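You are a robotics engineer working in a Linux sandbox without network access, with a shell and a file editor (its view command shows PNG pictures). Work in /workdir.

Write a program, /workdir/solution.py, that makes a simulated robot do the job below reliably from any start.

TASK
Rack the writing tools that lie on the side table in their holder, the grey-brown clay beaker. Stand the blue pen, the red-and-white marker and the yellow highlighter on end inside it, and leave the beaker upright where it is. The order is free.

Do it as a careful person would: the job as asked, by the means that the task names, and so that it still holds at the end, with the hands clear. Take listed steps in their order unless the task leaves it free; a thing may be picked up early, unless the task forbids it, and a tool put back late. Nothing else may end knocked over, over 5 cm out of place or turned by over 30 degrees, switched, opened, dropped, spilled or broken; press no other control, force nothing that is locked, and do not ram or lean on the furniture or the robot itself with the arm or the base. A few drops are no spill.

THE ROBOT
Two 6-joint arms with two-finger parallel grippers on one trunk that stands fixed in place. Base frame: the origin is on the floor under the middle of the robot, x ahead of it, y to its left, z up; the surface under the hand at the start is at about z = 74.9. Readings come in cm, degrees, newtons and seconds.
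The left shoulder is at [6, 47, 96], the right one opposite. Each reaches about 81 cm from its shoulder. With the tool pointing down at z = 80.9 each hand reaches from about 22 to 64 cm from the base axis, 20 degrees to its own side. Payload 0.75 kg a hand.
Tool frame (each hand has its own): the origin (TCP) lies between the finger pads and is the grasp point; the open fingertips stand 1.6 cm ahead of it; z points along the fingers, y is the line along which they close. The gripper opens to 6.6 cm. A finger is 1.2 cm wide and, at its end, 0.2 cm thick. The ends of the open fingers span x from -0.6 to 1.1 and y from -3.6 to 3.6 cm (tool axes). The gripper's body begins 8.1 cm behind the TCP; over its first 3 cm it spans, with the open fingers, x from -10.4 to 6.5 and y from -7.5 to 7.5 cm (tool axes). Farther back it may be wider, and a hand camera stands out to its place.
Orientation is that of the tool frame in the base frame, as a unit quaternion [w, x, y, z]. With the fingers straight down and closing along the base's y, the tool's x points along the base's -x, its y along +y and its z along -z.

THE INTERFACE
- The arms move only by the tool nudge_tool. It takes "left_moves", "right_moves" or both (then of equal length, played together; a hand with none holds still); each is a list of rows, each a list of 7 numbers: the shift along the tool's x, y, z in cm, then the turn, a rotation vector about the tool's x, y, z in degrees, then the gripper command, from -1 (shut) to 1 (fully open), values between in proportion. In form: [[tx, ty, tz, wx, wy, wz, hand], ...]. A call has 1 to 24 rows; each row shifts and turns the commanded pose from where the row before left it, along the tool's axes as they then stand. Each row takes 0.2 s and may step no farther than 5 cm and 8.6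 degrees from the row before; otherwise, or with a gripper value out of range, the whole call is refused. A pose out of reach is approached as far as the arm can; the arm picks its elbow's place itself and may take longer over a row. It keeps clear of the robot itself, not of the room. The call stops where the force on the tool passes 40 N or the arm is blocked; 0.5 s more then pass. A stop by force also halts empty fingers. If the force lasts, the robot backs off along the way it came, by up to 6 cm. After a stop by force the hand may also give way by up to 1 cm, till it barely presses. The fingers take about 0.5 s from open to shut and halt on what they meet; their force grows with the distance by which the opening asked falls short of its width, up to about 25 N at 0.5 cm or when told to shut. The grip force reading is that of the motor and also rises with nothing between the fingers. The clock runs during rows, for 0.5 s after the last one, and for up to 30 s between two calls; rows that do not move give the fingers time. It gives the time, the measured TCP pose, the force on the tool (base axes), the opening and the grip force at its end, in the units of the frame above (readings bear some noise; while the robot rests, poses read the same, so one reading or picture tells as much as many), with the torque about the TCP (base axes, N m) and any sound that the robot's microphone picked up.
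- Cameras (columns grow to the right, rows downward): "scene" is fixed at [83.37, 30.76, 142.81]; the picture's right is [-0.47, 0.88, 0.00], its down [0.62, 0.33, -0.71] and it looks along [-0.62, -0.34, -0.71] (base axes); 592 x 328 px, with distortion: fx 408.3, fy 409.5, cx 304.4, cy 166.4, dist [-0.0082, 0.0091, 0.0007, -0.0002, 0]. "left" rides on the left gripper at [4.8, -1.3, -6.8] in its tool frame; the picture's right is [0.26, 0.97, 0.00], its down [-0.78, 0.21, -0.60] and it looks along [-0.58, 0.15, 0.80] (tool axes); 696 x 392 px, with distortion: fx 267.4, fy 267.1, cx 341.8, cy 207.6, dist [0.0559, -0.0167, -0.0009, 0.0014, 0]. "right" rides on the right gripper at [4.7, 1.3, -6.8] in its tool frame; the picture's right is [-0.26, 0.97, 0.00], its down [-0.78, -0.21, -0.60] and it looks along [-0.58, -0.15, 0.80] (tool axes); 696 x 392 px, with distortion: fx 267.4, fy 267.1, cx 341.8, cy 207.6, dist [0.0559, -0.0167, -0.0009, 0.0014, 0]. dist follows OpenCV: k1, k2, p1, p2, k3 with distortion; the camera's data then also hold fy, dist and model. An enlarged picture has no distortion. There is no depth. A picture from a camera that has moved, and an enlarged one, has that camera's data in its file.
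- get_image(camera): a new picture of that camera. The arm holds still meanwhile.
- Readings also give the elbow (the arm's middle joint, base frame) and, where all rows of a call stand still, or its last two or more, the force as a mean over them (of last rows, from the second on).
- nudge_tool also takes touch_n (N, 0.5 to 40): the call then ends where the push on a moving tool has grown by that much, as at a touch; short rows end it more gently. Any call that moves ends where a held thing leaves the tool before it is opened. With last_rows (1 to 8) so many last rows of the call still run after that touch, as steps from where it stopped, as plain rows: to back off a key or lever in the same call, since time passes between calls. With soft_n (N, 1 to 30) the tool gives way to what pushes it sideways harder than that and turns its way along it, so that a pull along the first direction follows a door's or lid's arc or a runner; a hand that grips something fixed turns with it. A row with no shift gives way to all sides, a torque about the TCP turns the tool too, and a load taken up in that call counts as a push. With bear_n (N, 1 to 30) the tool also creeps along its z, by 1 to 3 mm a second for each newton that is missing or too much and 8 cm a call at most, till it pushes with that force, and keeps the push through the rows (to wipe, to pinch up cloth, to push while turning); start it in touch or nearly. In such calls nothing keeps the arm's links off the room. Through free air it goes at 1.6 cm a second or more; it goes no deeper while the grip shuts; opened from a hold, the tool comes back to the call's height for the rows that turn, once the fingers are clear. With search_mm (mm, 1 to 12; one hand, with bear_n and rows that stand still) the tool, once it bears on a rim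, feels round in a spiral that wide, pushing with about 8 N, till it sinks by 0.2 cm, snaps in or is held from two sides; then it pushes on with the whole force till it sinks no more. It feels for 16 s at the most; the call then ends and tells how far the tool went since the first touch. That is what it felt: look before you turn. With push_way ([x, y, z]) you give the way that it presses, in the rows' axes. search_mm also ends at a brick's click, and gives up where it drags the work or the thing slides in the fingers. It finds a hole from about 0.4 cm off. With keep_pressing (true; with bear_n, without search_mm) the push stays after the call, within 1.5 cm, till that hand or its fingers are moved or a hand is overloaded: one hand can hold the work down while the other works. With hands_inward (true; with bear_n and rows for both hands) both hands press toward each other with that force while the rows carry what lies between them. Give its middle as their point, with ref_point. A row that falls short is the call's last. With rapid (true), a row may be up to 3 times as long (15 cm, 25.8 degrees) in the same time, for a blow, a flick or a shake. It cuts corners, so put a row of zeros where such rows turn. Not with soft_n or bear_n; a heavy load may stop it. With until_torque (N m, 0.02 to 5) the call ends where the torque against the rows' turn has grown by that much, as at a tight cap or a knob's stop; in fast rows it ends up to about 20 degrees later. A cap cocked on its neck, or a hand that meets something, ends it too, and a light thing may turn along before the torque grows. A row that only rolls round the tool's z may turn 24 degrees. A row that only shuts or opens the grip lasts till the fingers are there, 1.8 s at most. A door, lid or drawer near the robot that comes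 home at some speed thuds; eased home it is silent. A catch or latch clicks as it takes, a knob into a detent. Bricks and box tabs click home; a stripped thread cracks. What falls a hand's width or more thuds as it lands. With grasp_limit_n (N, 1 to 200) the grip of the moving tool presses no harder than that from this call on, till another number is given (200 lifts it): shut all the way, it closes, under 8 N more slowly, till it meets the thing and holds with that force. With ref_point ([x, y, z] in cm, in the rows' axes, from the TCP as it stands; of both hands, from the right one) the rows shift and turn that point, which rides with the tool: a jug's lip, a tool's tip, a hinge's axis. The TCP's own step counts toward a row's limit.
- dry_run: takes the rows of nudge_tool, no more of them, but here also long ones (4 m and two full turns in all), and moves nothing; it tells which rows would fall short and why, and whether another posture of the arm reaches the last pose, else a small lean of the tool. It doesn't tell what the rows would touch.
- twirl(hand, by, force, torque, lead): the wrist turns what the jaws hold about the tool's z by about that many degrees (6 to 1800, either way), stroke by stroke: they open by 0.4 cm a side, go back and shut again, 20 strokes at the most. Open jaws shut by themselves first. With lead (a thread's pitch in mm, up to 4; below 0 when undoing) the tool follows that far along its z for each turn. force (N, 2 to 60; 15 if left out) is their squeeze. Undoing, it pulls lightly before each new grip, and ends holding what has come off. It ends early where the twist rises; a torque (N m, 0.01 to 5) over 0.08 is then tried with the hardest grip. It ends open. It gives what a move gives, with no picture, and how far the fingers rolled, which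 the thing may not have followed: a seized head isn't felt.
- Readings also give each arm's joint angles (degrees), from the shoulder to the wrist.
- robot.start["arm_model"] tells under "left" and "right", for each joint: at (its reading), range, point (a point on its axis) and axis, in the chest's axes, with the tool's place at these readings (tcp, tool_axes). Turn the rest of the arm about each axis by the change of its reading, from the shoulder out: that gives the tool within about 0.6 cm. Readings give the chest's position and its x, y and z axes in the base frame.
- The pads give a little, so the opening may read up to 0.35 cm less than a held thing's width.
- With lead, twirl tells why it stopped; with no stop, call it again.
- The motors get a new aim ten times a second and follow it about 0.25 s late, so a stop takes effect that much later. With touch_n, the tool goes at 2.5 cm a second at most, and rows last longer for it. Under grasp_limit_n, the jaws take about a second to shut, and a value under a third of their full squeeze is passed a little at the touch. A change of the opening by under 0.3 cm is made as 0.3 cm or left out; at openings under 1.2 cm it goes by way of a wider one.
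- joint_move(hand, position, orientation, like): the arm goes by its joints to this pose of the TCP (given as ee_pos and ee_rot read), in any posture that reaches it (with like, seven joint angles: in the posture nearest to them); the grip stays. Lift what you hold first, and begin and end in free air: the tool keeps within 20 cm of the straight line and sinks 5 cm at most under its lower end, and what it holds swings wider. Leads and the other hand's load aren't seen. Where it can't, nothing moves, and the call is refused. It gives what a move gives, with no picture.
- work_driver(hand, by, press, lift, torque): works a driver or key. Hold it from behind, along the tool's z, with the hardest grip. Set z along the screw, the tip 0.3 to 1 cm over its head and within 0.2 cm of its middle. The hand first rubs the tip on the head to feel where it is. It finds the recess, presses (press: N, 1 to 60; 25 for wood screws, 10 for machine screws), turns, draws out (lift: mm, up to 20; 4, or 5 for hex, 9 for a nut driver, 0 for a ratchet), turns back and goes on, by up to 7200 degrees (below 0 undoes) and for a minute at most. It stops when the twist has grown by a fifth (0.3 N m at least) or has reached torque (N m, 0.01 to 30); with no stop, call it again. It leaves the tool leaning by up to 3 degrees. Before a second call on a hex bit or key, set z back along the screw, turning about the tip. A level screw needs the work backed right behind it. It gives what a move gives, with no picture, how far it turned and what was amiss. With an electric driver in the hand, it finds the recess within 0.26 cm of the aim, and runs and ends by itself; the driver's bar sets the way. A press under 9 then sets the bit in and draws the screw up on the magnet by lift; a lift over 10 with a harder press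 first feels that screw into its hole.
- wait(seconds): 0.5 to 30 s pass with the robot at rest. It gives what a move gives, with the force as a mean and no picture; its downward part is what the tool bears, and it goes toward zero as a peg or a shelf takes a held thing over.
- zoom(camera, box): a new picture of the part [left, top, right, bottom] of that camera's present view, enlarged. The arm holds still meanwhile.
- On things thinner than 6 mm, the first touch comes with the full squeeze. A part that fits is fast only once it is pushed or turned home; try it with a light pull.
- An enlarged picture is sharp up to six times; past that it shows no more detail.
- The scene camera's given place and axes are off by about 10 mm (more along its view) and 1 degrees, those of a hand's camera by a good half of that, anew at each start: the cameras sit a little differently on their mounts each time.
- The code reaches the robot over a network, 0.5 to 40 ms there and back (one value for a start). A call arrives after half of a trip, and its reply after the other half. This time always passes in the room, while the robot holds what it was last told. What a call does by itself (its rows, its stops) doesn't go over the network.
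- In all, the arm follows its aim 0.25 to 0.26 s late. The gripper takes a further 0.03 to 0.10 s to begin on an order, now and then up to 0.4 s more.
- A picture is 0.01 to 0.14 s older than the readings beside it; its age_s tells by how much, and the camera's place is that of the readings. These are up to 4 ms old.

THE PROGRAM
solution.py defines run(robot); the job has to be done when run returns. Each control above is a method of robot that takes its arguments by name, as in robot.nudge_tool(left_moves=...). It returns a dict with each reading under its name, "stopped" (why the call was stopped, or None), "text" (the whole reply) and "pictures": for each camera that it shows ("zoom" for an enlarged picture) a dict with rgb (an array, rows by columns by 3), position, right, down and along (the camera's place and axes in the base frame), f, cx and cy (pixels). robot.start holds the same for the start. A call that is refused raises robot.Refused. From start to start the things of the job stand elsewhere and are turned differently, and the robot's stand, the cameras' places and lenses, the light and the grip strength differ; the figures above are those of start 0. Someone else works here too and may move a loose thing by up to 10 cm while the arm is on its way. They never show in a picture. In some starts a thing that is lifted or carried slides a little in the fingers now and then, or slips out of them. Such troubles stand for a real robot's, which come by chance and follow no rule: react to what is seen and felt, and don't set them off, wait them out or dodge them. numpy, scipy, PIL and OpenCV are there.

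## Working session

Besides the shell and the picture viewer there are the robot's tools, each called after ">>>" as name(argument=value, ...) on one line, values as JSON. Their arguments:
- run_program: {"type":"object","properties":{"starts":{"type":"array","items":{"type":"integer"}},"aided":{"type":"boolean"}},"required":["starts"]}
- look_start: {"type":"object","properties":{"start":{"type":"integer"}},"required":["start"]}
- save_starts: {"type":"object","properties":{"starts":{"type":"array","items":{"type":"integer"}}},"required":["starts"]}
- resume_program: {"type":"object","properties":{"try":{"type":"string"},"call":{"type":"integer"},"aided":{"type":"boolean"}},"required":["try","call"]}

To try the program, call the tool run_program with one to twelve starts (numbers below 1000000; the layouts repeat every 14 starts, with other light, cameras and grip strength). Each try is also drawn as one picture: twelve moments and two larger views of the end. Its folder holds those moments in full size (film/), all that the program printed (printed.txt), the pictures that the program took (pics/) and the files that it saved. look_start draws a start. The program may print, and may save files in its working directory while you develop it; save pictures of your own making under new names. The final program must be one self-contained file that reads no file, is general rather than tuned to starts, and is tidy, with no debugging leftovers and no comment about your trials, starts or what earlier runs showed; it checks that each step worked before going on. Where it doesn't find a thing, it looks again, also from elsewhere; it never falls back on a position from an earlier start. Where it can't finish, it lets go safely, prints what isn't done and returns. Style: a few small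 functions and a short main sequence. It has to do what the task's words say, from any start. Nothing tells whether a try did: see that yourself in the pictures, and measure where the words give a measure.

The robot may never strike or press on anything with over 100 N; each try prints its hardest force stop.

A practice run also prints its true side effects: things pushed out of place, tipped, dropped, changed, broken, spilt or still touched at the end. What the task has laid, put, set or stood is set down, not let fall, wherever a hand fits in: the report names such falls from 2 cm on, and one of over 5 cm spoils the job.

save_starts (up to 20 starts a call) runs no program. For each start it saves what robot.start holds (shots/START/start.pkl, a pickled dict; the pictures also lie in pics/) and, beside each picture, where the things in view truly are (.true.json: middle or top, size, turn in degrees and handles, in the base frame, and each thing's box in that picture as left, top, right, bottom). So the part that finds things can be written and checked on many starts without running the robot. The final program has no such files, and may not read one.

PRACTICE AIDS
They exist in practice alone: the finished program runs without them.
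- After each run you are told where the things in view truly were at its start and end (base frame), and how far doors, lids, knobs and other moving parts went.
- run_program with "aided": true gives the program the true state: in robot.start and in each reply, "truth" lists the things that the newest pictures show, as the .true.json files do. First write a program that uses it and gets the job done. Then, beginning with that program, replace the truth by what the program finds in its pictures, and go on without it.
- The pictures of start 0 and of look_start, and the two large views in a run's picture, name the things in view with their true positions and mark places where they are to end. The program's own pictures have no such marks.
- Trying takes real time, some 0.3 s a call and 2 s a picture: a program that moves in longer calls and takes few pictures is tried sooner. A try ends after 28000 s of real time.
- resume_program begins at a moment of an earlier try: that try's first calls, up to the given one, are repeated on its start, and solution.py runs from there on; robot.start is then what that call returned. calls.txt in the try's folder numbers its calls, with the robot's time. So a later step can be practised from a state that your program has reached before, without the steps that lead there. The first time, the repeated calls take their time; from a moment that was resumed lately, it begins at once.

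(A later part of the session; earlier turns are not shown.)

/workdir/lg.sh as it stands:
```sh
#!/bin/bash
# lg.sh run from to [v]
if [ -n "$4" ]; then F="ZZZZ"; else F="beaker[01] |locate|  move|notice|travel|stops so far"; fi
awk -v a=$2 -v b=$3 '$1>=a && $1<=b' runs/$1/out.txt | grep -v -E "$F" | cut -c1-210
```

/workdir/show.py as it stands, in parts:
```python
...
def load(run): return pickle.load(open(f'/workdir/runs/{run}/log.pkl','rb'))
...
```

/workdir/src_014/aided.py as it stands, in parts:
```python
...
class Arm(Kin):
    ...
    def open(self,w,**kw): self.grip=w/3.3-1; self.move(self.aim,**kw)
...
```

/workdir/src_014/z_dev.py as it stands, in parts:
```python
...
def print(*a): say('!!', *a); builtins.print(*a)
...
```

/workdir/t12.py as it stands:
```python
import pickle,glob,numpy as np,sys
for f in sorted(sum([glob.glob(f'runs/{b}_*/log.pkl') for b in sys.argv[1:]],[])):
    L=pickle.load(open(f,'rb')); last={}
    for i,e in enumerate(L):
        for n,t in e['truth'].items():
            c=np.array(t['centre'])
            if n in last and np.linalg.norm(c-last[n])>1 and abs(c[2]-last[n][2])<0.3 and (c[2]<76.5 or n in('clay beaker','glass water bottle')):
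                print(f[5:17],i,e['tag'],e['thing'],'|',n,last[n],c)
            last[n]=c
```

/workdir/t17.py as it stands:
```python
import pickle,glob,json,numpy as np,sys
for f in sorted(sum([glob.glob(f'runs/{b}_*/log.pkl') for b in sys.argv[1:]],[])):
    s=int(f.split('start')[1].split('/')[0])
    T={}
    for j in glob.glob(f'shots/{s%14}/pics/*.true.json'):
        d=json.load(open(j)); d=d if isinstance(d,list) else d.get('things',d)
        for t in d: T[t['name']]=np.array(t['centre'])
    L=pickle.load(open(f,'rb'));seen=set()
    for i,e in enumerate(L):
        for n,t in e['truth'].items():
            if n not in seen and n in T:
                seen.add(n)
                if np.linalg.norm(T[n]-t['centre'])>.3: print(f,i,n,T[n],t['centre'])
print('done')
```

```bash
cd /workdir && grep -H '!!' runs/015_*/out.txt | grep -v -E "stand in the beaker|is not where it was" | cut -c10-200; python3 t12.py 015; python3 t17.py 015
```

```text
start24/out.txt:   90 !! FAKE marker [-7.0,-4.1,0.0]
start24/out.txt:  182 !! FAKE pen [-0.1,5.9,0.0]
start24/out.txt:  257 !! Setback: the pen met something on its way into the beaker.
start24/out.txt:  281 !! TRUE moved clay beaker [49.30,14.90,79.70] 3
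start24/out.txt:  282 !! TRUE moved clay beaker [49.30,15.10,79.60] 0
start25/out.txt:   15 !! FAKE highlighter [5.2,2.5,0.0]
start25/out.txt:   57 !! FAKE beaker [8.1,-1.6,0.0]
start25/out.txt:  102 !! FAKE marker [-2.8,-6.4,0.0]
start25/out.txt:  146 !! FAKE beaker [-2.9,8.0,0.0]
start25/out.txt:  201 !! FAKE pen [-1.2,-6.7,0.0]
start25/out.txt:  244 !! FAKE beaker [4.6,2.3,0.0]
start25/out.txt:  284 !! TRUE moved clay beaker [46.10,0.20,79.60] 0
start26/out.txt:   16 !! FAKE highlighter [-3.1,2.3,0.0]
start26/out.txt:   41 !! FAKE beaker [4.2,-6.0,0.0]
start26/out.txt:  126 !! FAKE beaker [-4.8,-6.4,0.0]
start26/out.txt:  180 !! FAKE pen [-3.5,7.2,0.0]
start27/out.txt:   15 !! FAKE highlighter [-3.8,5.0,0.0]
start27/out.txt:   57 !! FAKE beaker [2.6,-7.1,0.0]
start27/out.txt:   57 !! TRUE moved clay beaker [43.90,2.60,79.60] 0
start27/out.txt:  102 !! FAKE marker [3.2,-5.9,0.0]
start27/out.txt:  131 !! FAKE beaker [-0.2,-7.1,0.0]
start27/out.txt:  182 !! FAKE pen [0.4,-4.9,0.0]
start27/out.txt:  208 !! FAKE beaker [9.2,1.1,0.0]
start28/out.txt:   16 !! FAKE highlighter [-7.6,-2.9,0.0]
start28/out.txt:   61 !! FAKE beaker [-3.6,0.9,0.0]
start28/out.txt:  142 !! FAKE beaker [-5.6,-4.2,0.0]
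start28/out.txt:  203 !! FAKE pen [-1.7,-7.3,0.0]
start29/out.txt:   15 !! FAKE highlighter [-2.9,-3.1,0.0]
start29/out.txt:   60 !! FAKE beaker [2.4,-4.6,0.0]
start29/out.txt:  118 !! FAKE marker [-2.7,-4.3,0.0]
start29/out.txt:  181 !! Setback: the marker met something on its way into the beaker.
start30/out.txt:   15 !! FAKE highlighter [3.0,5.0,0.0]
start30/out.txt:   65 !! FAKE beaker [6.1,4.5,0.0]
start30/out.txt:  137 !! FAKE beaker [-0.3,-6.6,0.0]
start30/out.txt:  196 !! FAKE pen [-1.3,2.8,0.0]
start30/out.txt:  224 !! FAKE beaker [-6.7,-1.9,0.0]
start31/out.txt:   16 !! FAKE highlighter [-5.6,0.6,0.0]
start31/out.txt:   57 !! FAKE beaker [-5.0,1.7,0.0]
start31/out.txt:  108 !! FAKE marker [3.0,-1.7,0.0]
start31/out.txt:  157 !! FAKE beaker [-6.7,-4.3,0.0]
start31/out.txt:  225 !! FAKE pen [6.4,-2.7,0.0]
start32/out.txt:   16 !! FAKE highlighter [2.3,2.3,0.0]
start32/out.txt:   40 !! FAKE beaker [-6.8,1.5,0.0]
start32/out.txt:   92 !! FAKE marker [0.2,3.1,0.0]
start32/out.txt:  134 !! FAKE beaker [-5.8,-3.6,0.0]
start32/out.txt:  195 !! Setback: a pose is out of reach.
start32/out.txt:  206 !! Setback: no way into the beaker for the marker.
start32/out.txt:  214 !! Setback: no way into the beaker for the marker.
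start32/out.txt:  218 !! Setback: no way into the beaker for the marker.
start32/out.txt:  344 !! FAKE pen [1.6,7.2,0.0]
start33/out.txt:   40 !! FAKE beaker [6.7,-4.6,0.0]
start33/out.txt:   40 !! Setback: no way into the beaker for the highlighter.
start33/out.txt:   94 !! FAKE marker [4.8,-1.7,0.0]
start33/out.txt:  169 !! FAKE pen [2.8,-7.2,0.0]
start34/out.txt:   16 !! FAKE highlighter [-7.2,-0.2,0.0]
start34/out.txt:  180 !! FAKE pen [5.8,0.4,0.0]
start34/out.txt:  226 !! FAKE beaker [-0.4,-7.0,0.0]
start35/out.txt:   16 !! FAKE highlighter [8.2,3.0,0.0]
start35/out.txt:   73 !! FAKE beaker [-8.6,-0.6,0.0]
start35/out.txt:   90 !! Setback: no way into the beaker for the highlighter.
start35/out.txt:  141 !! FAKE marker [5.6,2.9,0.0]
start35/out.txt:  194 !! FAKE beaker [3.9,4.5,0.0]
start35/out.txt:  253 !! FAKE pen [8.6,-1.1,0.0]
start35/out.txt:  298 !! FAKE beaker [7.4,0.4,0.0]
start35/out.txt:  298 !! Setback: no way into the beaker for the pen.
start35/out.txt:  308 !! Setback: no way into the beaker for the pen.
start35/out.txt:  315 !! Setback: no way into the beaker for the pen.
start35/out.txt:  321 !! Setback: no way into the beaker for the pen.
start35/out.txt:  418 !! TRUE moved clay beaker [55.30,-13.20,79.90] 6
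start35/out.txt:  419 !! TRUE moved clay beaker [55.00,-13.10,80.00] 9
start35/out.txt:  420 !! TRUE moved clay beaker [55.60,-13.60,79.60] 0
015_start31/ 251 beaker0 beaker | pen [ 45.5 -11.   75.4] [38.4  4.1 75.4]
done
```

```bash
cd /workdir && cat > t22.py <<'E'
import pickle,glob,numpy as np,sys
for f in sorted(sum([glob.glob(f'runs/{b}_*/log.pkl') for b in sys.argv[1:]],[])):
    L=pickle.load(open(f,'rb')); last=None
    for i,e in enumerate(L):
        t=e['truth'].get('clay beaker')
        if t:
            k=[k for k in t if 'turn' in k or 'yaw' in k][0]
            if last and abs((t[k]-last[k]+180)%360-180)>=3: print(f[5:17],i,e['tag'],e['thing'],last[k],t[k],t['centre'])
            last=t
E
python3 t22.py 011 013 014 015; ./lg.sh 015_start27 28 58 v | grep -v -E "beaker[01]|way[01]|notice|locate"; echo; ./lg.sh 015_start35 385 424 v | grep -v -E "way[01]|notice|locate"
```

```text
011_start7/l 221 release pen -112.0 -108.0 [55.6, -13.6, 79.6]
013_start9/l 224 beaker0 beaker -31.0 -28.0 [62.6, -3.3, 79.6]
015_start26/ 35 notice beaker 136.0 114.0 [43.6, 10.5, 79.6]
015_start27/ 55 notice beaker 177.0 -177.0 [43.9, 2.6, 79.6]
015_start29/ 59 notice beaker 99.0 102.0 [54.8, 5.9, 79.6]
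015_start35/ 414 release pen -112.0 -115.0 [55.0, -13.1, 80.0]
   30    move left [27.9,26.3,117.9] err [0.3,0.0,-0.1] F 10.90 w 6.57 q [33,-23,94,15,86,-20]
   30   travel right spread 0.00 steps 4 [7.3,7.3]
   31    move right [27.8,-18.0,117.8] err [0.2,0.0,-0.2] F 12.30 w 6.60 q [48,-13,86,9,81,-8]
   31   beaker [43.8,3.9,74.9] [scene,left,right] [[-0.8,0.3,0.5],[1.2,-0.1,1.2],[-0.4,-0.2,-0.6]]
   31   verdict highlighter standing 0 lying 2.86
   31   verdict marker standing 0 lying 1.48
   31   verdict pen standing 0 lying 2.34
   31   #44 pose beaker [] rel [[0.0,0.0,0.0],[0.0,0.0,9.5]] TRUE-err [-0.3,0.9,0.1] REL-err [0.0,0.0,0.0] foot 74.90
   31   #45 pose bottle [] rel [[17.9,-16.1,0.0],[17.9,-16.1,27.0]] TRUE-err [0.8,1.6,0.1] REL-err [1.1,0.8,0.1] foot 74.90
   31   #46 pose highlighter [] rel [[-7.4,11.1,0.8],[4.8,11.7,0.8]] TRUE-err [-0.7,0.8,0.0] REL-err [-0.5,-0.1,0.0] foot 74.90
   31   #47 pose marker [] rel [[-11.9,1.1,0.9],[-14.1,-12.3,0.9]] TRUE-err [-0.3,0.8,0.0] REL-err [0.0,-0.1,0.0] foot 74.90
   31   #48 pose pen [] rel [[-4.2,-15.6,0.5],[9.9,-14.9,0.5]] TRUE-err [-0.3,1.1,0.0] REL-err [0.0,0.2,0.0] foot 74.90
   31 == pick highlighter left order 1 lean 27.00 roll 0 True 19.53
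   31   travel left spread 0.00 steps 22 [7.3,6.0]
   42    move left [38.3,15.0,90.5] err [0.3,-0.1,0.9] F 6.00 w 6.57 q [54,16,104,-31,48,-103]
   42   #49 hover highlighter [left] score 0.92 shift [[0.0,-0.6,-0.4],[-0.1,0.4,-0.4]] TRUE-err [-0.7,0.7,-0.4]
   44    move left [38.2,15.0,90.2] err [0.2,-0.1,0.7] F 5.30 w 3.88 q [54,16,105,-31,48,-103]
   45    move left [38.2,14.6,84.3] err [0.3,-0.2,0.9] F 6.70 w 3.88 q [55,24,106,-36,43,-92]
   46    move left [38.3,14.5,81.3] err [0.4,-0.3,0.9] F 5.00 w 3.88 q [55,28,106,-40,40,-87]
   46   #52 hover highlighter [left] score 0.68 off [0.4,0.8,-4.8] TRUE-err [-0.1,1.5,0.0]
   47    move left [38.4,15.2,81.0] err [0.0,-0.3,-0.3] F -3.90 w 3.88 q [55,28,107,-40,40,-87]
   48    move left [38.7,15.1,79.2] err [0.3,-0.4,0.9] F 4.80 w 3.88 q [55,30,107,-42,37,-83]
   48   #53 hover highlighter [left] score 0.61 off [0.3,0.3,-2.6] TRUE-err [0.2,1.6,0.0]
   48    move left [38.7,15.2,78.5] err [0.3,-0.2,0.7] F 5.20 w 3.88 q [55,31,107,-44,37,-81]
   49    move left [38.7,15.3,77.9] err [0.2,-0.1,0.7] F 5.10 w 3.88 q [55,32,107,-44,36,-80]
   50    move left [38.6,15.4,77.3] err [0.1,0.0,0.6] F 5.20 w 3.88 q [55,33,107,-45,36,-80]
   51    move left [38.6,15.3,76.8] err [-0.1,0.0,0.5] F 6.50 w 3.88 q [55,34,106,-45,36,-80]
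   52    move left [38.9,15.2,76.3] err [0.0,0.0,0.5] F 6.60 w 3.88 q [54,35,106,-45,36,-79]
   52    move left [38.9,15.2,76.3] err [0.1,-0.1,1.0] F 15.00 w 3.81 q [54,35,106,-46,35,-78]
   52   touch [-0.1,-0.2,-0.3] sink 0.00
   53    move left [38.9,15.2,76.3] err [0.1,-0.1,0.2] F 5.00 w 3.84 q [54,35,106,-46,35,-79]
   54    move left [38.9,15.2,76.3] err [0.0,-0.1,0.2] F 2.10 w 2.05 q [54,35,106,-45,35,-79]
   55    move left [38.9,15.2,76.3] err [0.0,-0.1,0.2] F 1.60 w 1.46 q [54,35,106,-45,35,-80]
   57    move left [38.6,15.6,82.8] err [-0.2,0.3,-1.3] F -10.20 w 1.46 q [54,26,105,-36,44,-91]
   57 !! FAKE beaker [2.6,-7.1,0.0]
   57  rack highlighter [[0.0,2.7,12.7],[0.0,0.5,0.7]] gate [0.0,0.5,9.5] above [34.6,33.4,79.8,86.2,52.2,-106.6]
   57   travel left spread 11.02 steps 32 [5.0,4.0]
   57 !! TRUE moved clay beaker [43.90,2.60,79.60] 0

  385    move right [36.7,-14.2,76.4] err [-0.2,0.1,0.2] F 4.90 w 0.78 q [36,34,108,48,33,96]
  386    move right [36.2,-14.6,82.6] err [-0.6,-0.3,-1.6] F -9.70 w 0.78 q [36,25,108,38,41,109]
  386  rack pen [[-3.8,1.8,13.8],[1.5,0.0,0.7]] gate [1.5,0.0,9.5] above [54.0,23.4,97.6,-103.6,59.5,116.6]
  386   travel right spread 25.55 steps 36 [5.5,5.2]
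  398    move right [51.2,-13.4,104.5] err [0.0,-0.1,0.5] F 4.50 w 0.78 q [54,23,97,-103,60,117]
  398   travel left spread 0.00 steps 6 [7.3,7.3]
  399    move left [41.7,13.9,118.5] err [-0.3,0.5,0.5] F -15.10 w 6.57 q [34,13,55,21,87,-28]
  399   #389 beaker0 beaker [scene] score 0.74 TRUE-err [0.6,-1.5,0.1]
  399   #390 beaker1 beaker [scene] score 0.77 tilt 0.56 TRUE-err [0.4,-1.4,0.2]
  399   #391 beaker0 beaker [left] score 0.88 TRUE-err [1.0,-1.8,0.1]
  399   #392 beaker1 beaker [left] score 0.72 tilt 6.69 TRUE-err [2.4,-3.9,-1.8]
  399   #393 air pen [scene,left] support [0.32,0.67] shift [[-1.4,-1.1,0.8],[-0.5,-1.0,1.1]] rel [[0.1,-1.1,20.2],[-4.3,0.7,33.6]] TRUE-err [-0.7,-0.6,2.0] REL-err [0.0,0.6,2.0] foot 92.90
  401    move right [51.0,-13.4,101.7] err [-0.3,-0.1,-0.1] F 2.30 w 0.78 q [54,28,97,-109,62,123]
  402    move right [51.2,-13.1,98.5] err [-0.1,0.2,0.3] F 4.60 w 0.78 q [54,32,97,-112,64,128]
  402   #394 beaker0 beaker [scene] score 0.72 TRUE-err [0.3,-1.6,0.1]
  402   #395 beaker1 beaker [scene] score 0.72 tilt 0.79 TRUE-err [0.4,-1.5,-0.1]
  402   #396 beaker0 beaker [left] score 0.88 TRUE-err [1.0,-1.7,0.1]
  402   #397 beaker1 beaker [left] score 0.79 tilt 3.19 TRUE-err [1.2,-1.2,0.5]
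  402   #398 air pen [scene,left] support [0.58,0.66] shift [[0.4,-0.6,-2.3],[0.6,-0.7,-2.2]] rel [[1.7,-0.4,12.3],[-3.2,1.2,25.5]] TRUE-err [-0.3,-1.0,-0.1] REL-err [0.3,0.2,-0.1] foot 87.20
  402   off gate [0.3,-0.4,2.8] 1.36
  405    move right [51.4,-13.3,102.1] err [0.0,0.2,-1.9] F -9.10 w 0.78 q [55,29,95,-108,63,119]
  406    move right [51.4,-13.3,101.1] err [-0.1,0.2,0.6] F 5.30 w 0.78 q [55,30,96,-110,64,124]
  406   #399 beaker0 beaker [scene] score 0.71 TRUE-err [-0.2,-1.7,0.1]
  406   #400 beaker1 beaker [scene] score 0.71 tilt 0.62 TRUE-err [0.5,-1.3,0.4]
  406   #401 beaker0 beaker [left] score 0.88 TRUE-err [1.0,-1.8,0.1]
  406   #402 beaker1 beaker [left] score 0.78 tilt 3.68 TRUE-err [1.1,-0.9,0.8]
  406   #403 air pen [scene,left] support [0.58,0.59] shift [[0.0,0.2,0.3],[0.1,0.2,0.3]] rel [[1.6,0.3,15.3],[-3.5,2.0,28.4]] TRUE-err [-0.2,-0.8,0.2] REL-err [0.4,0.4,0.2] foot 89.90
  406   off gate [0.2,0.3,5.8] 0.45
  407    move right [51.5,-13.1,99.9] err [0.0,0.2,0.5] F 5.30 w 0.78 q [55,32,96,-111,65,127]
  408    move right [51.5,-13.1,98.6] err [0.0,0.2,0.5] F 4.90 w 0.78 q [55,33,97,-112,66,129]
  409    move right [51.4,-13.3,97.4] err [0.0,0.2,0.6] F 5.10 w 0.78 q [55,34,97,-113,66,131]
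  410    move right [51.3,-13.3,96.0] err [0.1,0.2,0.5] F 5.20 w 0.78 q [55,36,98,-114,67,133]
  410    move right [51.3,-13.4,94.8] err [0.1,0.2,0.5] F 4.80 w 0.78 q [55,38,98,-114,68,134]
  410   #404 beaker0 beaker [scene] score 0.73 TRUE-err [-0.2,-1.5,0.1]
  410   #405 beaker1 beaker [scene] score 0.70 tilt 1.45 TRUE-err [-0.7,-2.4,-2.4]
  410   #406 beaker0 beaker [left] score 0.86 TRUE-err [1.0,-1.7,0.1]
  410   #407 beaker1 beaker [left] score 0.75 tilt 2.92 TRUE-err [1.1,-1.0,0.7]
  410   #408 air pen [scene,left] support [0.66,0.77] shift [[-0.2,-0.5,-0.1],[-0.4,-0.8,-0.2]] rel [[1.2,-0.5,8.8],[-4.2,0.9,21.9]] TRUE-err [-0.5,-1.3,0.1] REL-err [0.2,-0.1,0.1] foot 83.50
  412    move right [50.9,-14.2,93.3] err [-0.1,-0.1,0.0] F 6.00 w 0.78 q [55,39,98,-114,68,133]
  413    move right [51.1,-13.8,92.8] err [0.0,-0.1,0.0] F 6.20 w 0.78 q [55,40,96,-114,68,133]
  414    move right [51.2,-13.6,92.0] err [0.0,-0.1,0.0] F 6.50 w 0.78 q [55,42,95,-114,68,133]
  414    move right [51.3,-13.4,91.1] err [0.0,-0.2,0.0] F 6.90 w 0.78 q [55,44,94,-114,69,134]
  414   #409 beaker0 beaker [scene] score 0.71 TRUE-err [-0.3,-1.8,0.1]
  414   #410 beaker1 beaker [scene] score 0.70 tilt 1.54 TRUE-err [0.7,-0.9,1.6]
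  414   #411 beaker0 beaker [left] score 0.80 TRUE-err [1.0,-1.9,0.1]
  414   #412 beaker1 beaker [left] score 0.68 tilt 4.19 TRUE-err [1.0,-0.8,0.9]
  414   #413 air pen [scene,left] support [0.39,0.69] shift [[0.2,0.0,-0.2],[0.2,0.1,-0.2]] rel [[1.6,-0.3,4.9],[-3.5,1.7,18.0]] TRUE-err [-0.4,-1.2,-0.1] REL-err [0.3,0.0,-0.1] foot 79.80
  416    move right [51.5,-13.3,90.4] err [0.0,-0.2,0.2] F 6.80 w 0.78 q [55,44,94,-114,69,135]
  417    move right [51.5,-13.3,89.4] err [0.1,-0.2,0.1] F 7.30 w 0.78 q [55,46,94,-115,69,136]
  418    move right [51.5,-13.2,88.6] err [0.2,-0.2,0.1] F 8.80 w 0.78 q [55,47,93,-115,70,137]
  418 !! TRUE moved clay beaker [55.30,-13.20,79.90] 6
  419    move right [51.4,-13.2,87.7] err [0.2,-0.2,0.1] F 7.40 w 0.78 q [55,48,93,-115,70,138]
  419 !! TRUE moved clay beaker [55.00,-13.10,80.00] 9
  419    move right [51.3,-13.1,87.0] err [0.1,-0.2,0.3] F 8.70 w 0.78 q [55,49,93,-115,71,139]
  419   bottom [[0.0,0.2,0.2],[0.0,0.1,0.2]]
  419   #414 release pen [scene,left] rel [[-3.7,1.9,14.0],[1.4,0.1,0.9]] TRUE-err [-0.7,-1.1,-0.3] REL-err [-0.8,0.5,0.1] foot 76.20
  420    move right [51.3,-13.1,87.0] err [0.1,-0.2,-0.7] F -4.40 w 0.78 q [55,50,93,-115,71,138]
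  420 !! TRUE moved clay beaker [55.60,-13.60,79.60] 0
  422    move right [51.2,-13.1,86.9] err [0.0,-0.1,-0.8] F -3.00 w 2.28 q [56,50,93,-115,71,138]
  423    move right [48.4,-11.8,93.5] err [0.1,0.1,-1.5] F -9.40 w 2.28 q [60,40,96,-110,71,130]
  423   #415 left pen [scene,left] TRUE-err [-2.6,1.4,0.4]
  424    move right [44.5,-11.3,97.6] err [0.3,0.4,-1.5] F -6.90 w 2.28 q [64,32,100,-105,73,126]
  424   travel right spread 6.21 steps 39 [7.3,7.3]
```

```bash
cd /workdir && grep -E "racked|pose (marker|highl)" runs/015_start35/out.txt | tail -12 | cut -c1-220; python3 show.py 4 450 015_start35:408,413,414,415
```

```text
  327   #352 pose highlighter [] rel [[-2.4,1.7,12.8],[0.2,1.7,0.9]] TRUE-err [-0.8,-0.9,0.1] REL-err [0.4,0.6,0.1] foot 75.50
  327   #353 pose marker [] rel [[-3.4,-1.6,13.6],[1.0,-0.5,0.9]] TRUE-err [-1.7,-1.9,0.3] REL-err [-0.4,-0.4,0.3] foot 75.40
  355   #363 racked highlighter [scene,left,right] support [0.24,0.20,0.24] rel [[-2.6,1.7,12.8],[0.0,1.1,0.9]] TRUE-err [-0.5,-0.9,0.1] REL-err [0.2,0.3,0.1] foot 75.50
  355   #367 racked marker [scene,left,right] support [0.35,0.13,0.13] rel [[-3.5,-1.6,13.4],[1.4,-0.5,0.9]] TRUE-err [-1.0,-1.6,0.2] REL-err [-0.3,-0.4,0.2] foot 75.40
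  355   #371 racked pen [scene,left,right] support [-0.00,0.05,0.02] rel [[-1.9,-1.0,0.9],[1.6,4.4,13.6]] TRUE-err [17.0,-3.6,6.7] REL-err [17.7,-2.4,6.7] foot 74.70
  355   #377 pose highlighter [] rel [[-2.6,1.7,12.8],[0.0,1.1,0.9]] TRUE-err [-0.5,-0.9,0.1] REL-err [0.2,0.3,0.1] foot 75.50
  355   #378 pose marker [] rel [[-3.5,-1.6,13.4],[1.4,-0.5,0.9]] TRUE-err [-1.0,-1.6,0.2] REL-err [-0.3,-0.4,0.2] foot 75.40
  435   #425 racked highlighter [scene,left,right] support [0.00,0.22,0.28] rel [[1.4,2.9,12.3],[-1.3,-0.4,0.9]] TRUE-err [0.2,-1.1,0.2] REL-err [0.0,0.2,0.2] foot 75.30
  435   #429 racked marker [scene,left,right] support [0.22,0.28,0.02] rel [[-3.3,-2.1,13.4],[1.6,-0.4,0.9]] TRUE-err [0.0,-1.1,-0.2] REL-err [-0.1,0.2,-0.2] foot 75.40
  435   #433 racked pen [scene,left,right] support [0.31,0.31,0.00] rel [[1.7,1.4,0.9],[-0.4,-4.1,13.8]] TRUE-err [-0.2,-1.2,0.4] REL-err [-0.3,0.1,0.4] foot 75.20
  435   #439 pose highlighter [] rel [[1.4,2.9,12.3],[-1.3,-0.4,0.9]] TRUE-err [0.2,-1.1,0.2] REL-err [0.0,0.2,0.2] foot 75.30
  435   #440 pose marker [] rel [[-3.3,-2.1,13.4],[1.6,-0.4,0.9]] TRUE-err [0.0,-1.1,-0.2] REL-err [-0.1,0.2,-0.2] foot 75.40
```

View /workdir/pics/a.png

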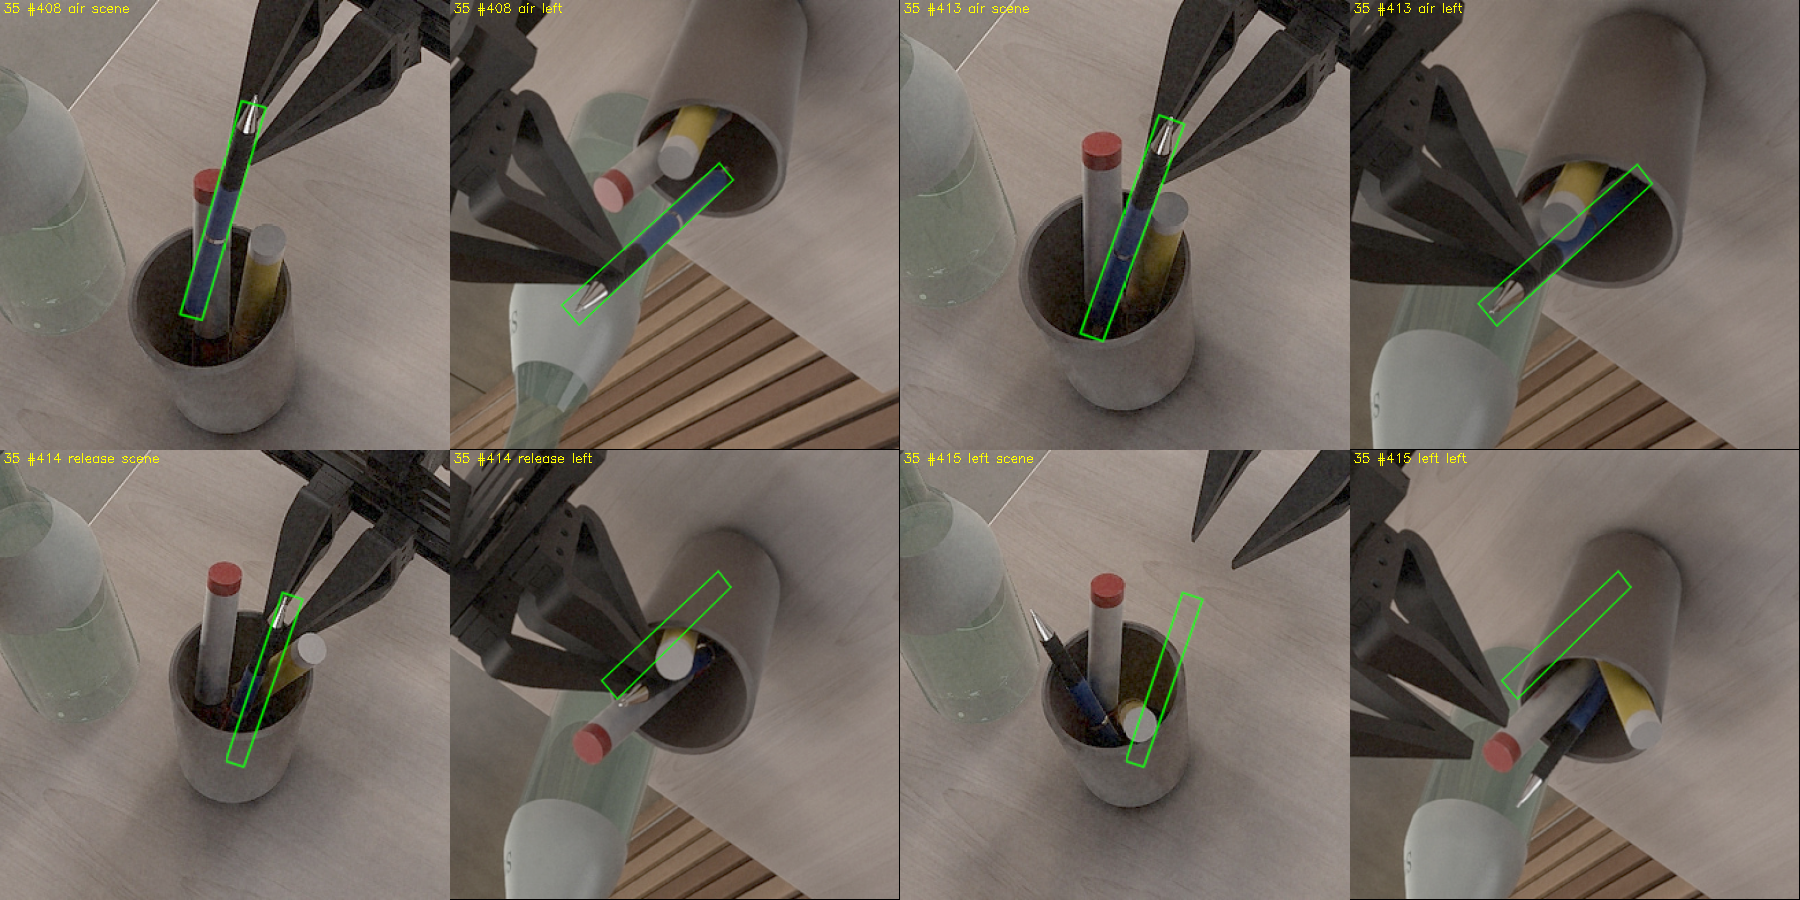

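```bash
cd /workdir && ./lg.sh 015_start35 100 390 | grep -E "==|rack |!!|lay|  beaker|pose (high|mark|bott)" | cut -c1-190; grep -h "== pick" runs/014_*/out.txt | awk '{print $4,$5,$7,$9,$11,$12,$13}' | sort | column -c 200
```

```text
  141   beaker [55.1,-14.2,74.9] [scene,left,right] [[-0.4,-0.5,0.7],[1.1,0.8,-1.7],[-0.6,-0.4,1.1]]
  141   #144 pose bottle [] rel [[0.9,-12.0,0.0],[0.9,-12.0,27.0]] TRUE-err [0.1,-1.9,0.1] REL-err [0.8,-1.3,0.1] foot 74.90
  141   #146 pose highlighter [] rel [[-2.6,1.7,12.7],[0.0,0.4,0.9]] TRUE-err [-0.3,-0.7,0.0] REL-err [0.3,0.0,0.0] foot 75.50
  141   #147 pose marker [] rel [[-19.6,-0.7,0.9],[-8.9,7.5,0.9]] TRUE-err [-0.7,-0.5,0.0] REL-err [-0.1,0.2,0.0] foot 74.90
  141 !! FAKE marker [5.6,2.9,0.0]
  141 == pick marker right order 1 lean 27.00 roll -8 True 18.31
  154 !! Setback: the marker is not where it was.
  166   beaker [55.0,-14.0,74.9] [scene,left,right] [[-0.1,-0.3,0.8],[0.9,0.8,-4.1],[-0.8,-0.5,0.8]]
  166   #169 pose bottle [] rel [[1.0,-12.0,0.0],[1.0,-12.0,27.0]] TRUE-err [0.1,-1.9,0.1] REL-err [0.9,-1.3,0.1] foot 74.90
  166   #171 pose highlighter [] rel [[-2.7,1.5,12.8],[-0.2,0.6,0.9]] TRUE-err [-0.6,-0.6,0.1] REL-err [0.1,0.0,0.1] foot 75.50
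  166   #172 pose marker [] rel [[-19.9,-0.7,0.9],[-9.2,7.6,0.9]] TRUE-err [-1.1,-0.3,0.0] REL-err [-0.3,0.3,0.0] foot 74.90
  166 == pick marker right order 1 lean 18.00 roll -8 True 6.63
  194 !! FAKE beaker [3.9,4.5,0.0]
  194  rack marker [[-1.5,-2.0,14.1],[0.0,-1.2,0.7]] gate [0.0,-1.2,9.5] above [48.4,28.0,84.6,-95.7,46.4,114.0]
  215 !! Setback: the beaker is not where it was.
  217   beaker [55.4,-13.8,74.9] [scene,left] [[-0.4,-1.2,0.1],[0.4,1.2,-4.0]]
  217   #195 pose bottle [] rel [[-0.3,-12.8,0.0],[-0.3,-12.8,27.0]] TRUE-err [-0.7,-2.3,0.1] REL-err [-0.4,-2.1,0.1] foot 74.90
  217   #197 pose highlighter [] rel [[-2.7,1.6,12.8],[-0.3,0.8,0.9]] TRUE-err [-0.2,-0.2,0.1] REL-err [0.1,0.1,0.1] foot 75.50
  217  rack marker [[-1.5,-2.0,14.1],[0.0,-1.2,0.7]] gate [0.0,-1.2,9.5] above [48.1,18.7,99.9,-101.5,47.0,122.1]
  253   beaker [55.1,-14.2,74.9] [scene,left,right] [[-0.2,-1.3,0.2],[1.1,2.0,-3.9],[-0.9,-0.7,0.7]]
  253   #245 pose bottle [] rel [[0.7,-11.6,0.0],[0.7,-11.6,27.0]] TRUE-err [-0.1,-1.6,0.1] REL-err [0.6,-0.9,0.1] foot 74.90
  253   #247 pose highlighter [] rel [[-2.6,1.6,12.9],[-0.4,1.0,0.9]] TRUE-err [-0.7,-0.5,0.1] REL-err [0.0,0.2,0.1] foot 75.50
  253   #248 pose marker [] rel [[-3.5,-1.6,13.4],[1.3,-0.4,0.9]] TRUE-err [-1.0,-1.1,0.2] REL-err [-0.3,-0.3,0.2] foot 75.40
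  253 !! FAKE pen [8.6,-1.1,0.0]
  253 == pick pen right order 1 lean 27.00 roll 0 True 15.14
  262 !! Setback: the pen is not where it was.
  268   beaker [55.0,-14.7,74.9] [scene,left,right] [[0.1,-0.2,0.5],[0.6,0.6,-4.5],[-0.7,-0.4,0.9]]
  268   #271 pose bottle [] rel [[1.2,-11.7,0.0],[1.2,-11.7,27.0]] TRUE-err [0.3,-2.2,0.1] REL-err [1.1,-1.0,0.1] foot 74.90
  268   #273 pose highlighter [] rel [[-2.5,1.7,12.9],[-0.1,1.3,0.9]] TRUE-err [-0.6,-0.8,0.1] REL-err [0.2,0.4,0.1] foot 75.50
  268   #274 pose marker [] rel [[-3.5,-1.7,13.4],[1.3,-0.2,0.9]] TRUE-err [-1.1,-1.5,0.2] REL-err [-0.3,-0.3,0.2] foot 75.40
  268 == pick pen left order 1 lean 27.00 roll -24 True 8.38
  298 !! FAKE beaker [7.4,0.4,0.0]
  298 !! Setback: no way into the beaker for the pen.
  308   beaker [55.2,-15.4,74.9] [scene,right] [[0.1,0.5,0.9],[-0.1,-0.5,0.4]]
  308   #296 pose bottle [] rel [[0.6,-10.1,0.0],[0.6,-10.1,27.0]] TRUE-err [-0.1,-1.3,0.1] REL-err [0.5,0.6,0.1] foot 74.90
  308   #298 pose highlighter [] rel [[-2.5,1.6,12.9],[-0.4,1.4,0.9]] TRUE-err [-0.5,-1.5,0.1] REL-err [0.1,0.4,0.1] foot 75.50
  308   #299 pose marker [] rel [[-3.5,-1.8,13.3],[1.7,-0.2,0.9]] TRUE-err [-0.7,-2.1,0.1] REL-err [-0.1,-0.3,0.1] foot 75.40
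  308 !! Setback: no way into the beaker for the pen.
  315   beaker [55.6,-15.5,74.9] [scene,right] [[1.0,-1.2,-3.6],[-1.0,1.2,0.9]]
  315   #314 pose bottle [] rel [[0.9,-11.1,0.0],[0.9,-11.1,27.0]] TRUE-err [0.6,-2.4,0.1] REL-err [0.8,-0.4,0.1] foot 74.90
  315   #316 pose highlighter [] rel [[-2.4,1.8,12.7],[0.5,1.8,0.9]] TRUE-err [0.3,-1.2,0.0] REL-err [0.5,0.7,0.0] foot 75.50
  315   #317 pose marker [] rel [[-3.5,-1.6,13.4],[1.4,-0.7,0.9]] TRUE-err [-0.5,-2.4,0.2] REL-err [-0.2,-0.5,0.2] foot 75.40
  315 !! Setback: no way into the beaker for the pen.
  321   beaker [54.9,-15.0,74.9] [scene,right] [[0.4,0.0,0.7],[-0.4,0.0,0.8]]
  321   #332 pose bottle [] rel [[0.9,-10.6,0.0],[0.9,-10.6,27.0]] TRUE-err [-0.2,-1.5,0.1] REL-err [0.8,0.1,0.1] foot 74.90
  321   #334 pose highlighter [] rel [[-2.4,1.8,12.8],[0.3,1.8,0.9]] TRUE-err [-0.5,-0.9,0.0] REL-err [0.4,0.7,0.0] foot 75.50
  321   #335 pose marker [] rel [[-3.5,-1.6,13.5],[1.2,-0.6,0.9]] TRUE-err [-1.2,-1.9,0.2] REL-err [-0.3,-0.4,0.2] foot 75.40
  321 !! Setback: no way into the beaker for the pen.
  327   beaker [54.5,-15.0,74.9] [scene,right] [[0.5,0.0,0.9],[-0.5,0.0,0.5]]
  327   #350 pose bottle [] rel [[0.8,-10.7,0.0],[0.8,-10.7,27.0]] TRUE-err [-0.5,-1.5,0.1] REL-err [0.7,0.0,0.1] foot 74.90
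  327   #352 pose highlighter [] rel [[-2.4,1.7,12.8],[0.2,1.7,0.9]] TRUE-err [-0.8,-0.9,0.1] REL-err [0.4,0.6,0.1] foot 75.50
  327   #353 pose marker [] rel [[-3.4,-1.6,13.6],[1.0,-0.5,0.9]] TRUE-err [-1.7,-1.9,0.3] REL-err [-0.4,-0.4,0.3] foot 75.40
  327  lay down [[38.8,-3.0,75.4],[35.4,-16.8,75.4]] 8
  355   beaker [55.1,-14.7,74.9] [scene,left,right] [[-0.2,-1.2,-0.1],[1.1,1.6,-1.8],[-0.9,-0.4,0.6]]
  355   #375 pose bottle [] rel [[0.9,-11.7,0.0],[0.9,-11.7,27.0]] TRUE-err [0.1,-2.2,0.1] REL-err [0.8,-1.0,0.1] foot 74.90
  355   #377 pose highlighter [] rel [[-2.6,1.7,12.8],[0.0,1.1,0.9]] TRUE-err [-0.5,-0.9,0.1] REL-err [0.2,0.3,0.1] foot 75.50
  355   #378 pose marker [] rel [[-3.5,-1.6,13.4],[1.4,-0.5,0.9]] TRUE-err [-1.0,-1.6,0.2] REL-err [-0.3,-0.4,0.2] foot 75.40
  355 == pick pen right order -1 lean 27.00 roll 8 True 15.38
  386  rack pen [[-3.8,1.8,13.8],[1.5,0.0,0.7]] gate [1.5,0.0,9.5] above [54.0,23.4,97.6,-103.6,59.5,116.6]bash: column: command not found
```

```bash
cd /workdir && ./lg.sh 015_start32 130 345 | grep -E "==|rack |!!|lay|  beaker|air|gate" | cut -c1-220; ./lg.sh 015_start24 225 290 | grep -E "==|rack |!!|lay|air|gate|release|bottom|pose (hi|ma)" | cut -c1-220;  ./lg.sh 015_start29 150 230 | grep -E "==|rack |!!|lay|air|gate|release|bottom|pose (hi|ma)" | cut -c1-220
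```

```text
  134 !! FAKE beaker [-5.8,-3.6,0.0]
  134  rack marker [[2.0,1.4,14.1],[1.2,0.3,0.7]] gate [1.2,0.3,9.5] above [35.0,43.4,61.0,99.7,36.1,-101.1]
  155   #137 air marker [scene,right] support [0.29,0.76] shift [[-7.1,-3.4,0.0],[-6.8,-3.5,0.0]] rel [[-6.1,-3.2,19.0],[-4.9,-2.2,32.4]] TRUE-err [-6.9,-3.4,0.1] REL-err [0.6,-0.2,0.1] foot 93.60
  172   #146 air marker [right,right] support [0.70,0.73] shift [[-0.5,0.0,-0.1],[-0.4,0.4,-0.1]] rel [[0.9,0.3,14.2],[1.9,1.8,27.6]] TRUE-err [-7.3,-3.2,0.1] REL-err [0.3,0.0,0.1] foot 88.80
  172   off gate [-0.3,0.0,4.7] 1.90
  191   #155 air marker [right,right] support [0.75,0.76] shift [[-0.2,-0.1,0.0],[0.0,0.1,-0.1]] rel [[0.9,0.4,8.9],[2.1,1.6,22.3]] TRUE-err [-7.5,-3.1,0.0] REL-err [0.1,0.0,0.0] foot 83.60
  195   #160 air marker [scene,right] support [0.42,0.58] shift [[0.1,0.3,0.4],[-0.4,-0.9,0.4]] rel [[1.3,0.7,5.6],[1.8,0.5,19.1]] TRUE-err [-7.6,-3.5,0.4] REL-err [-0.1,-0.3,0.4] foot 79.90
  195 !! Setback: a pose is out of reach.
  206   beaker [62.7,-1.3,74.9] [right,right] [[-0.9,0.7,-1.1],[0.9,-0.7,-0.9]]
  206 !! Setback: no way into the beaker for the marker.
  214   beaker [61.1,-0.8,74.9] [scene,right] [[-0.7,0.0,1.0],[0.7,0.0,-0.9]]
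  214 !! Setback: no way into the beaker for the marker.
  218   beaker [61.8,-0.9,74.9] [scene,right] [[-0.3,0.5,1.5],[0.3,-0.5,-1.0]]
  218 !! Setback: no way into the beaker for the marker.
  227   beaker [62.8,-2.1,74.9] [right,right] [[-0.8,0.6,-0.7],[0.8,-0.6,-1.1]]
  227  lay down [[36.3,-9.0,75.8],[43.7,2.3,75.8]] -24
  270   beaker [60.6,-0.8,74.9] [scene,left,right] [[0.0,0.7,1.5],[-1.0,-0.9,-0.4],[1.0,0.3,-0.7]]
  270 == pick marker left order 1 lean 27.00 roll 8 True 21.69
  296  rack marker [[-0.7,3.1,13.5],[1.5,-0.4,0.7]] gate [1.0,0.3,9.5] above [28.9,40.3,65.1,93.9,39.0,-106.2]
  313   #270 air marker [scene,right] support [0.31,0.81] shift [[-2.0,1.0,0.2],[-2.1,0.6,0.3]] rel [[-2.8,4.9,30.4],[-1.0,0.9,17.6]] TRUE-err [-2.3,0.7,0.4] REL-err [-0.2,0.1,0.4] foot 91.70
  316   #275 air marker [scene,right] support [0.40,0.80] shift [[0.0,-0.1,0.0],[0.0,0.1,-0.1]] rel [[-1.1,3.8,27.4],[1.1,0.4,14.5]] TRUE-err [-2.3,0.8,0.4] REL-err [-0.2,0.1,0.4] foot 88.70
  316   off gate [0.1,0.1,5.0] 0.54
  321   #280 air marker [scene,right] support [0.41,0.55] shift [[0.1,0.1,-0.1],[0.0,-0.1,-0.1]] rel [[-1.2,3.9,21.7],[1.0,0.2,8.9]] TRUE-err [-2.2,0.7,0.4] REL-err [-0.2,0.0,0.4] foot 83.00
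  325   #285 air marker [scene,right] support [0.31,0.34] shift [[-0.1,-0.3,0.1],[0.0,0.0,0.1]] rel [[-1.2,3.3,18.0],[1.1,0.0,5.1]] TRUE-err [-2.3,0.6,0.4] REL-err [-0.3,-0.1,0.4] foot 79.10
  344   beaker [61.0,-0.4,74.9] [scene,left,right] [[0.0,1.0,1.7],[-1.1,-0.4,-0.4],[1.1,-0.7,-0.8]]
  344 !! FAKE pen [1.6,7.2,0.0]
  344 == pick pen right order 1 lean 27.00 roll 8 True 22.68
  228  rack pen [[-4.2,0.0,13.7],[1.5,0.0,0.7]] gate [1.5,0.0,9.5] above [64.1,43.4,58.0,-91.3,21.9,78.0]
  244   #201 air pen [scene,left] support [0.52,0.53] shift [[1.8,-0.6,0.4],[0.0,-0.9,-0.2]] rel [[-2.4,-0.7,32.9],[1.4,-1.0,19.2]] TRUE-err [-0.4,0.7,0.2] REL-err [0.6,-0.2,0.2] foot 93.70
  247   #206 air pen [scene,left] support [0.59,0.63] shift [[-0.2,-0.1,0.3],[0.0,-0.3,0.4]] rel [[-4.4,-0.1,28.9],[1.5,-0.2,16.0]] TRUE-err [-0.8,0.7,0.4] REL-err [0.3,-0.1,0.4] foot 90.10
  247   off gate [0.1,-0.2,6.5] 1.02
  251   #211 air pen [scene,left] support [0.53,0.57] shift [[0.0,-0.3,0.1],[-0.1,0.0,0.1]] rel [[-4.2,-0.4,21.6],[1.3,-0.3,8.6]] TRUE-err [-0.9,0.6,0.5] REL-err [0.2,-0.2,0.5] foot 82.70
  255   #216 air pen [scene,left] support [0.62,0.63] shift [[-0.1,0.1,0.0],[-0.1,0.1,0.0]] rel [[-4.3,0.1,18.1],[1.4,0.0,5.1]] TRUE-err [-1.0,0.7,0.4] REL-err [0.0,-0.1,0.4] foot 79.30
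  257   bottom [[-0.2,0.2,4.3],[0.1,0.5,4.4]]
  257   #217 release pen [scene,left] rel [[-4.4,0.2,18.0],[1.5,0.5,5.1]] TRUE-err [-1.1,0.7,0.4] REL-err [0.0,-0.1,0.4] foot 79.40
  257 !! Setback: the pen met something on its way into the beaker.
  260   #232 pose highlighter [] rel [[-0.3,-0.8,0.9],[-1.0,-2.4,13.0]] TRUE-err [-0.5,0.8,0.1] REL-err [0.0,0.1,0.1] foot 75.50
  260   #233 pose marker [] rel [[-3.9,-0.2,13.4],[1.2,0.4,0.9]] TRUE-err [-0.8,0.6,0.1] REL-err [-0.3,-0.2,0.1] foot 75.30
  260  rack pen [[-1.5,-3.9,13.6],[-0.5,1.9,0.7]] gate [-0.5,1.9,9.5] above [65.2,45.1,60.3,-106.4,31.5,125.0]
  265   #242 air pen [scene,left] support [0.50,0.54] shift [[0.6,1.1,0.5],[0.7,0.5,0.3]] rel [[-0.8,-2.3,29.1],[0.0,2.2,15.7]] TRUE-err [0.0,1.3,1.0] REL-err [0.6,0.6,1.0] foot 89.50
  268   #247 air pen [scene,left] support [0.58,0.62] shift [[-0.3,-0.6,-0.4],[0.1,-0.4,-0.2]] rel [[-1.6,-4.1,28.3],[-0.3,2.1,15.6]] TRUE-err [-0.2,0.8,0.6] REL-err [0.3,0.1,0.6] foot 89.70
  268   off gate [0.2,0.2,6.1] 2.20
  272   #252 air pen [scene,left] support [0.50,0.52] shift [[0.0,0.2,0.4],[-0.1,0.0,0.3]] rel [[-1.4,-4.0,22.2],[-0.5,1.8,9.3]] TRUE-err [-0.3,1.0,0.9] REL-err [0.3,0.2,0.9] foot 83.10
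  276   #257 air pen [scene,left] support [0.61,0.66] shift [[-0.3,-0.7,-1.0],[1.0,0.4,-0.3]] rel [[-1.7,-4.6,16.9],[0.6,2.1,4.6]] TRUE-err [-0.3,0.6,0.0] REL-err [0.2,-0.2,0.0] foot 79.30
  280   bottom [[0.1,0.0,0.3],[0.0,0.0,0.3]]
  280   #258 release pen [scene,left] rel [[-1.4,-3.9,13.9],[-0.5,1.9,1.0]] TRUE-err [-0.7,0.4,-0.1] REL-err [-0.2,-0.4,-0.1] foot 76.10
  281 !! TRUE moved clay beaker [49.30,14.90,79.70] 3
  282 !! TRUE moved clay beaker [49.30,15.10,79.60] 0
  162   #135 air marker [scene,left] support [0.34,0.49] shift [[-0.1,0.9,0.4],[-1.5,0.9,0.3]] rel [[1.0,1.2,19.3],[-0.7,-3.0,32.1]] TRUE-err [-1.1,1.0,0.0] REL-err [-0.6,0.5,0.0] foot 93.80
  165   #140 air marker [scene,left] support [0.22,0.56] shift [[-1.0,-0.1,1.1],[-0.4,-0.1,1.1]] rel [[0.2,0.2,15.3],[0.6,-3.9,28.2]] TRUE-err [-1.8,1.0,1.1] REL-err [-1.3,0.5,1.1] foot 88.80
  165   off gate [-0.9,-0.1,5.8] 2.27
  168   #145 air marker [scene,left] support [0.16,0.58] shift [[0.4,0.2,-0.4],[1.1,0.0,-0.5]] rel [[1.4,0.3,13.6],[1.9,-4.1,26.3]] TRUE-err [-1.2,1.0,0.8] REL-err [-0.7,0.5,0.8] foot 87.40
  168   off gate [0.4,0.1,4.1] 2.94
  172   #150 air marker [scene,left] support [0.24,0.52] shift [[0.1,-0.1,0.2],[-0.3,-0.4,0.1]] rel [[1.1,0.2,9.2],[0.5,-4.2,21.9]] TRUE-err [-1.4,0.9,0.8] REL-err [-1.0,0.4,0.8] foot 83.00
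  176   #155 air marker [scene,left] support [0.16,0.47] shift [[0.1,0.1,0.2],[0.4,0.1,0.3]] rel [[1.1,0.7,5.2],[1.3,-3.3,18.1]] TRUE-err [-1.2,1.0,0.9] REL-err [-0.7,0.5,0.9] foot 78.70
  181   bottom [[0.2,0.1,1.5],[0.3,0.3,1.6]]
  181   #156 release marker [scene,left] rel [[1.2,-2.9,15.1],[1.4,1.4,2.3]] TRUE-err [-1.2,1.0,1.0] REL-err [-0.5,0.5,1.1] foot 75.80
  181 !! Setback: the marker met something on its way into the beaker.
  196   #172 pose highlighter [] rel [[-2.8,-1.4,12.8],[-0.1,-0.8,0.9]] TRUE-err [0.4,1.2,0.1] REL-err [0.2,-0.3,0.1] foot 75.50
  196  rack marker [[-2.2,0.8,14.1],[-0.8,1.3,0.7]] gate [-0.8,1.3,9.5] above [41.4,42.4,58.7,77.0,26.5,-88.7]
  203   #180 air marker [scene,left] support [0.35,0.54] shift [[0.7,0.3,-1.0],[1.3,0.7,-0.9]] rel [[-0.2,1.4,15.0],[-0.7,1.5,28.4]] TRUE-err [0.0,1.8,0.2] REL-err [-0.2,0.3,0.2] foot 89.60
  206   #185 air marker [scene,left] support [0.35,0.54] shift [[0.2,0.0,-0.1],[0.1,-0.2,-0.1]] rel [[0.0,1.6,14.5],[-1.6,0.9,27.8]] TRUE-err [0.0,1.6,0.0] REL-err [-0.1,0.1,0.0] foot 89.20
  206   off gate [0.8,0.2,5.0] 0.93
  209   #190 air marker [scene,left] support [0.26,0.48] shift [[-0.3,-0.1,0.3],[0.4,-0.2,0.4]] rel [[-1.1,1.3,14.6],[-1.9,0.8,28.0]] TRUE-err [0.2,1.6,0.3] REL-err [0.0,0.1,0.3] foot 89.10
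  209   off gate [-0.3,0.0,5.1] 2.67
  213   #195 air marker [scene,left] support [0.51,0.60] shift [[0.4,0.1,-0.4],[0.0,0.3,-0.4]] rel [[-0.3,1.4,8.6],[-2.4,1.1,21.9]] TRUE-err [0.2,1.7,0.0] REL-err [0.0,0.2,0.0] foot 83.30
  225   #201 air marker [scene,left] support [0.45,0.57] shift [[0.0,0.0,0.2],[-0.3,-0.2,0.1]] rel [[-0.8,1.3,5.3],[-2.7,0.6,18.6]] TRUE-err [0.0,1.6,0.0] REL-err [-0.2,0.1,0.0] foot 79.90
  229   bottom [[-0.1,0.0,0.1],[-0.1,-0.1,0.1]]
  229   #202 release marker [scene,left] rel [[-2.3,0.8,14.2],[-0.9,1.2,0.8]] TRUE-err [0.0,1.6,0.0] REL-err [-0.2,0.1,0.0] foot 75.50
```

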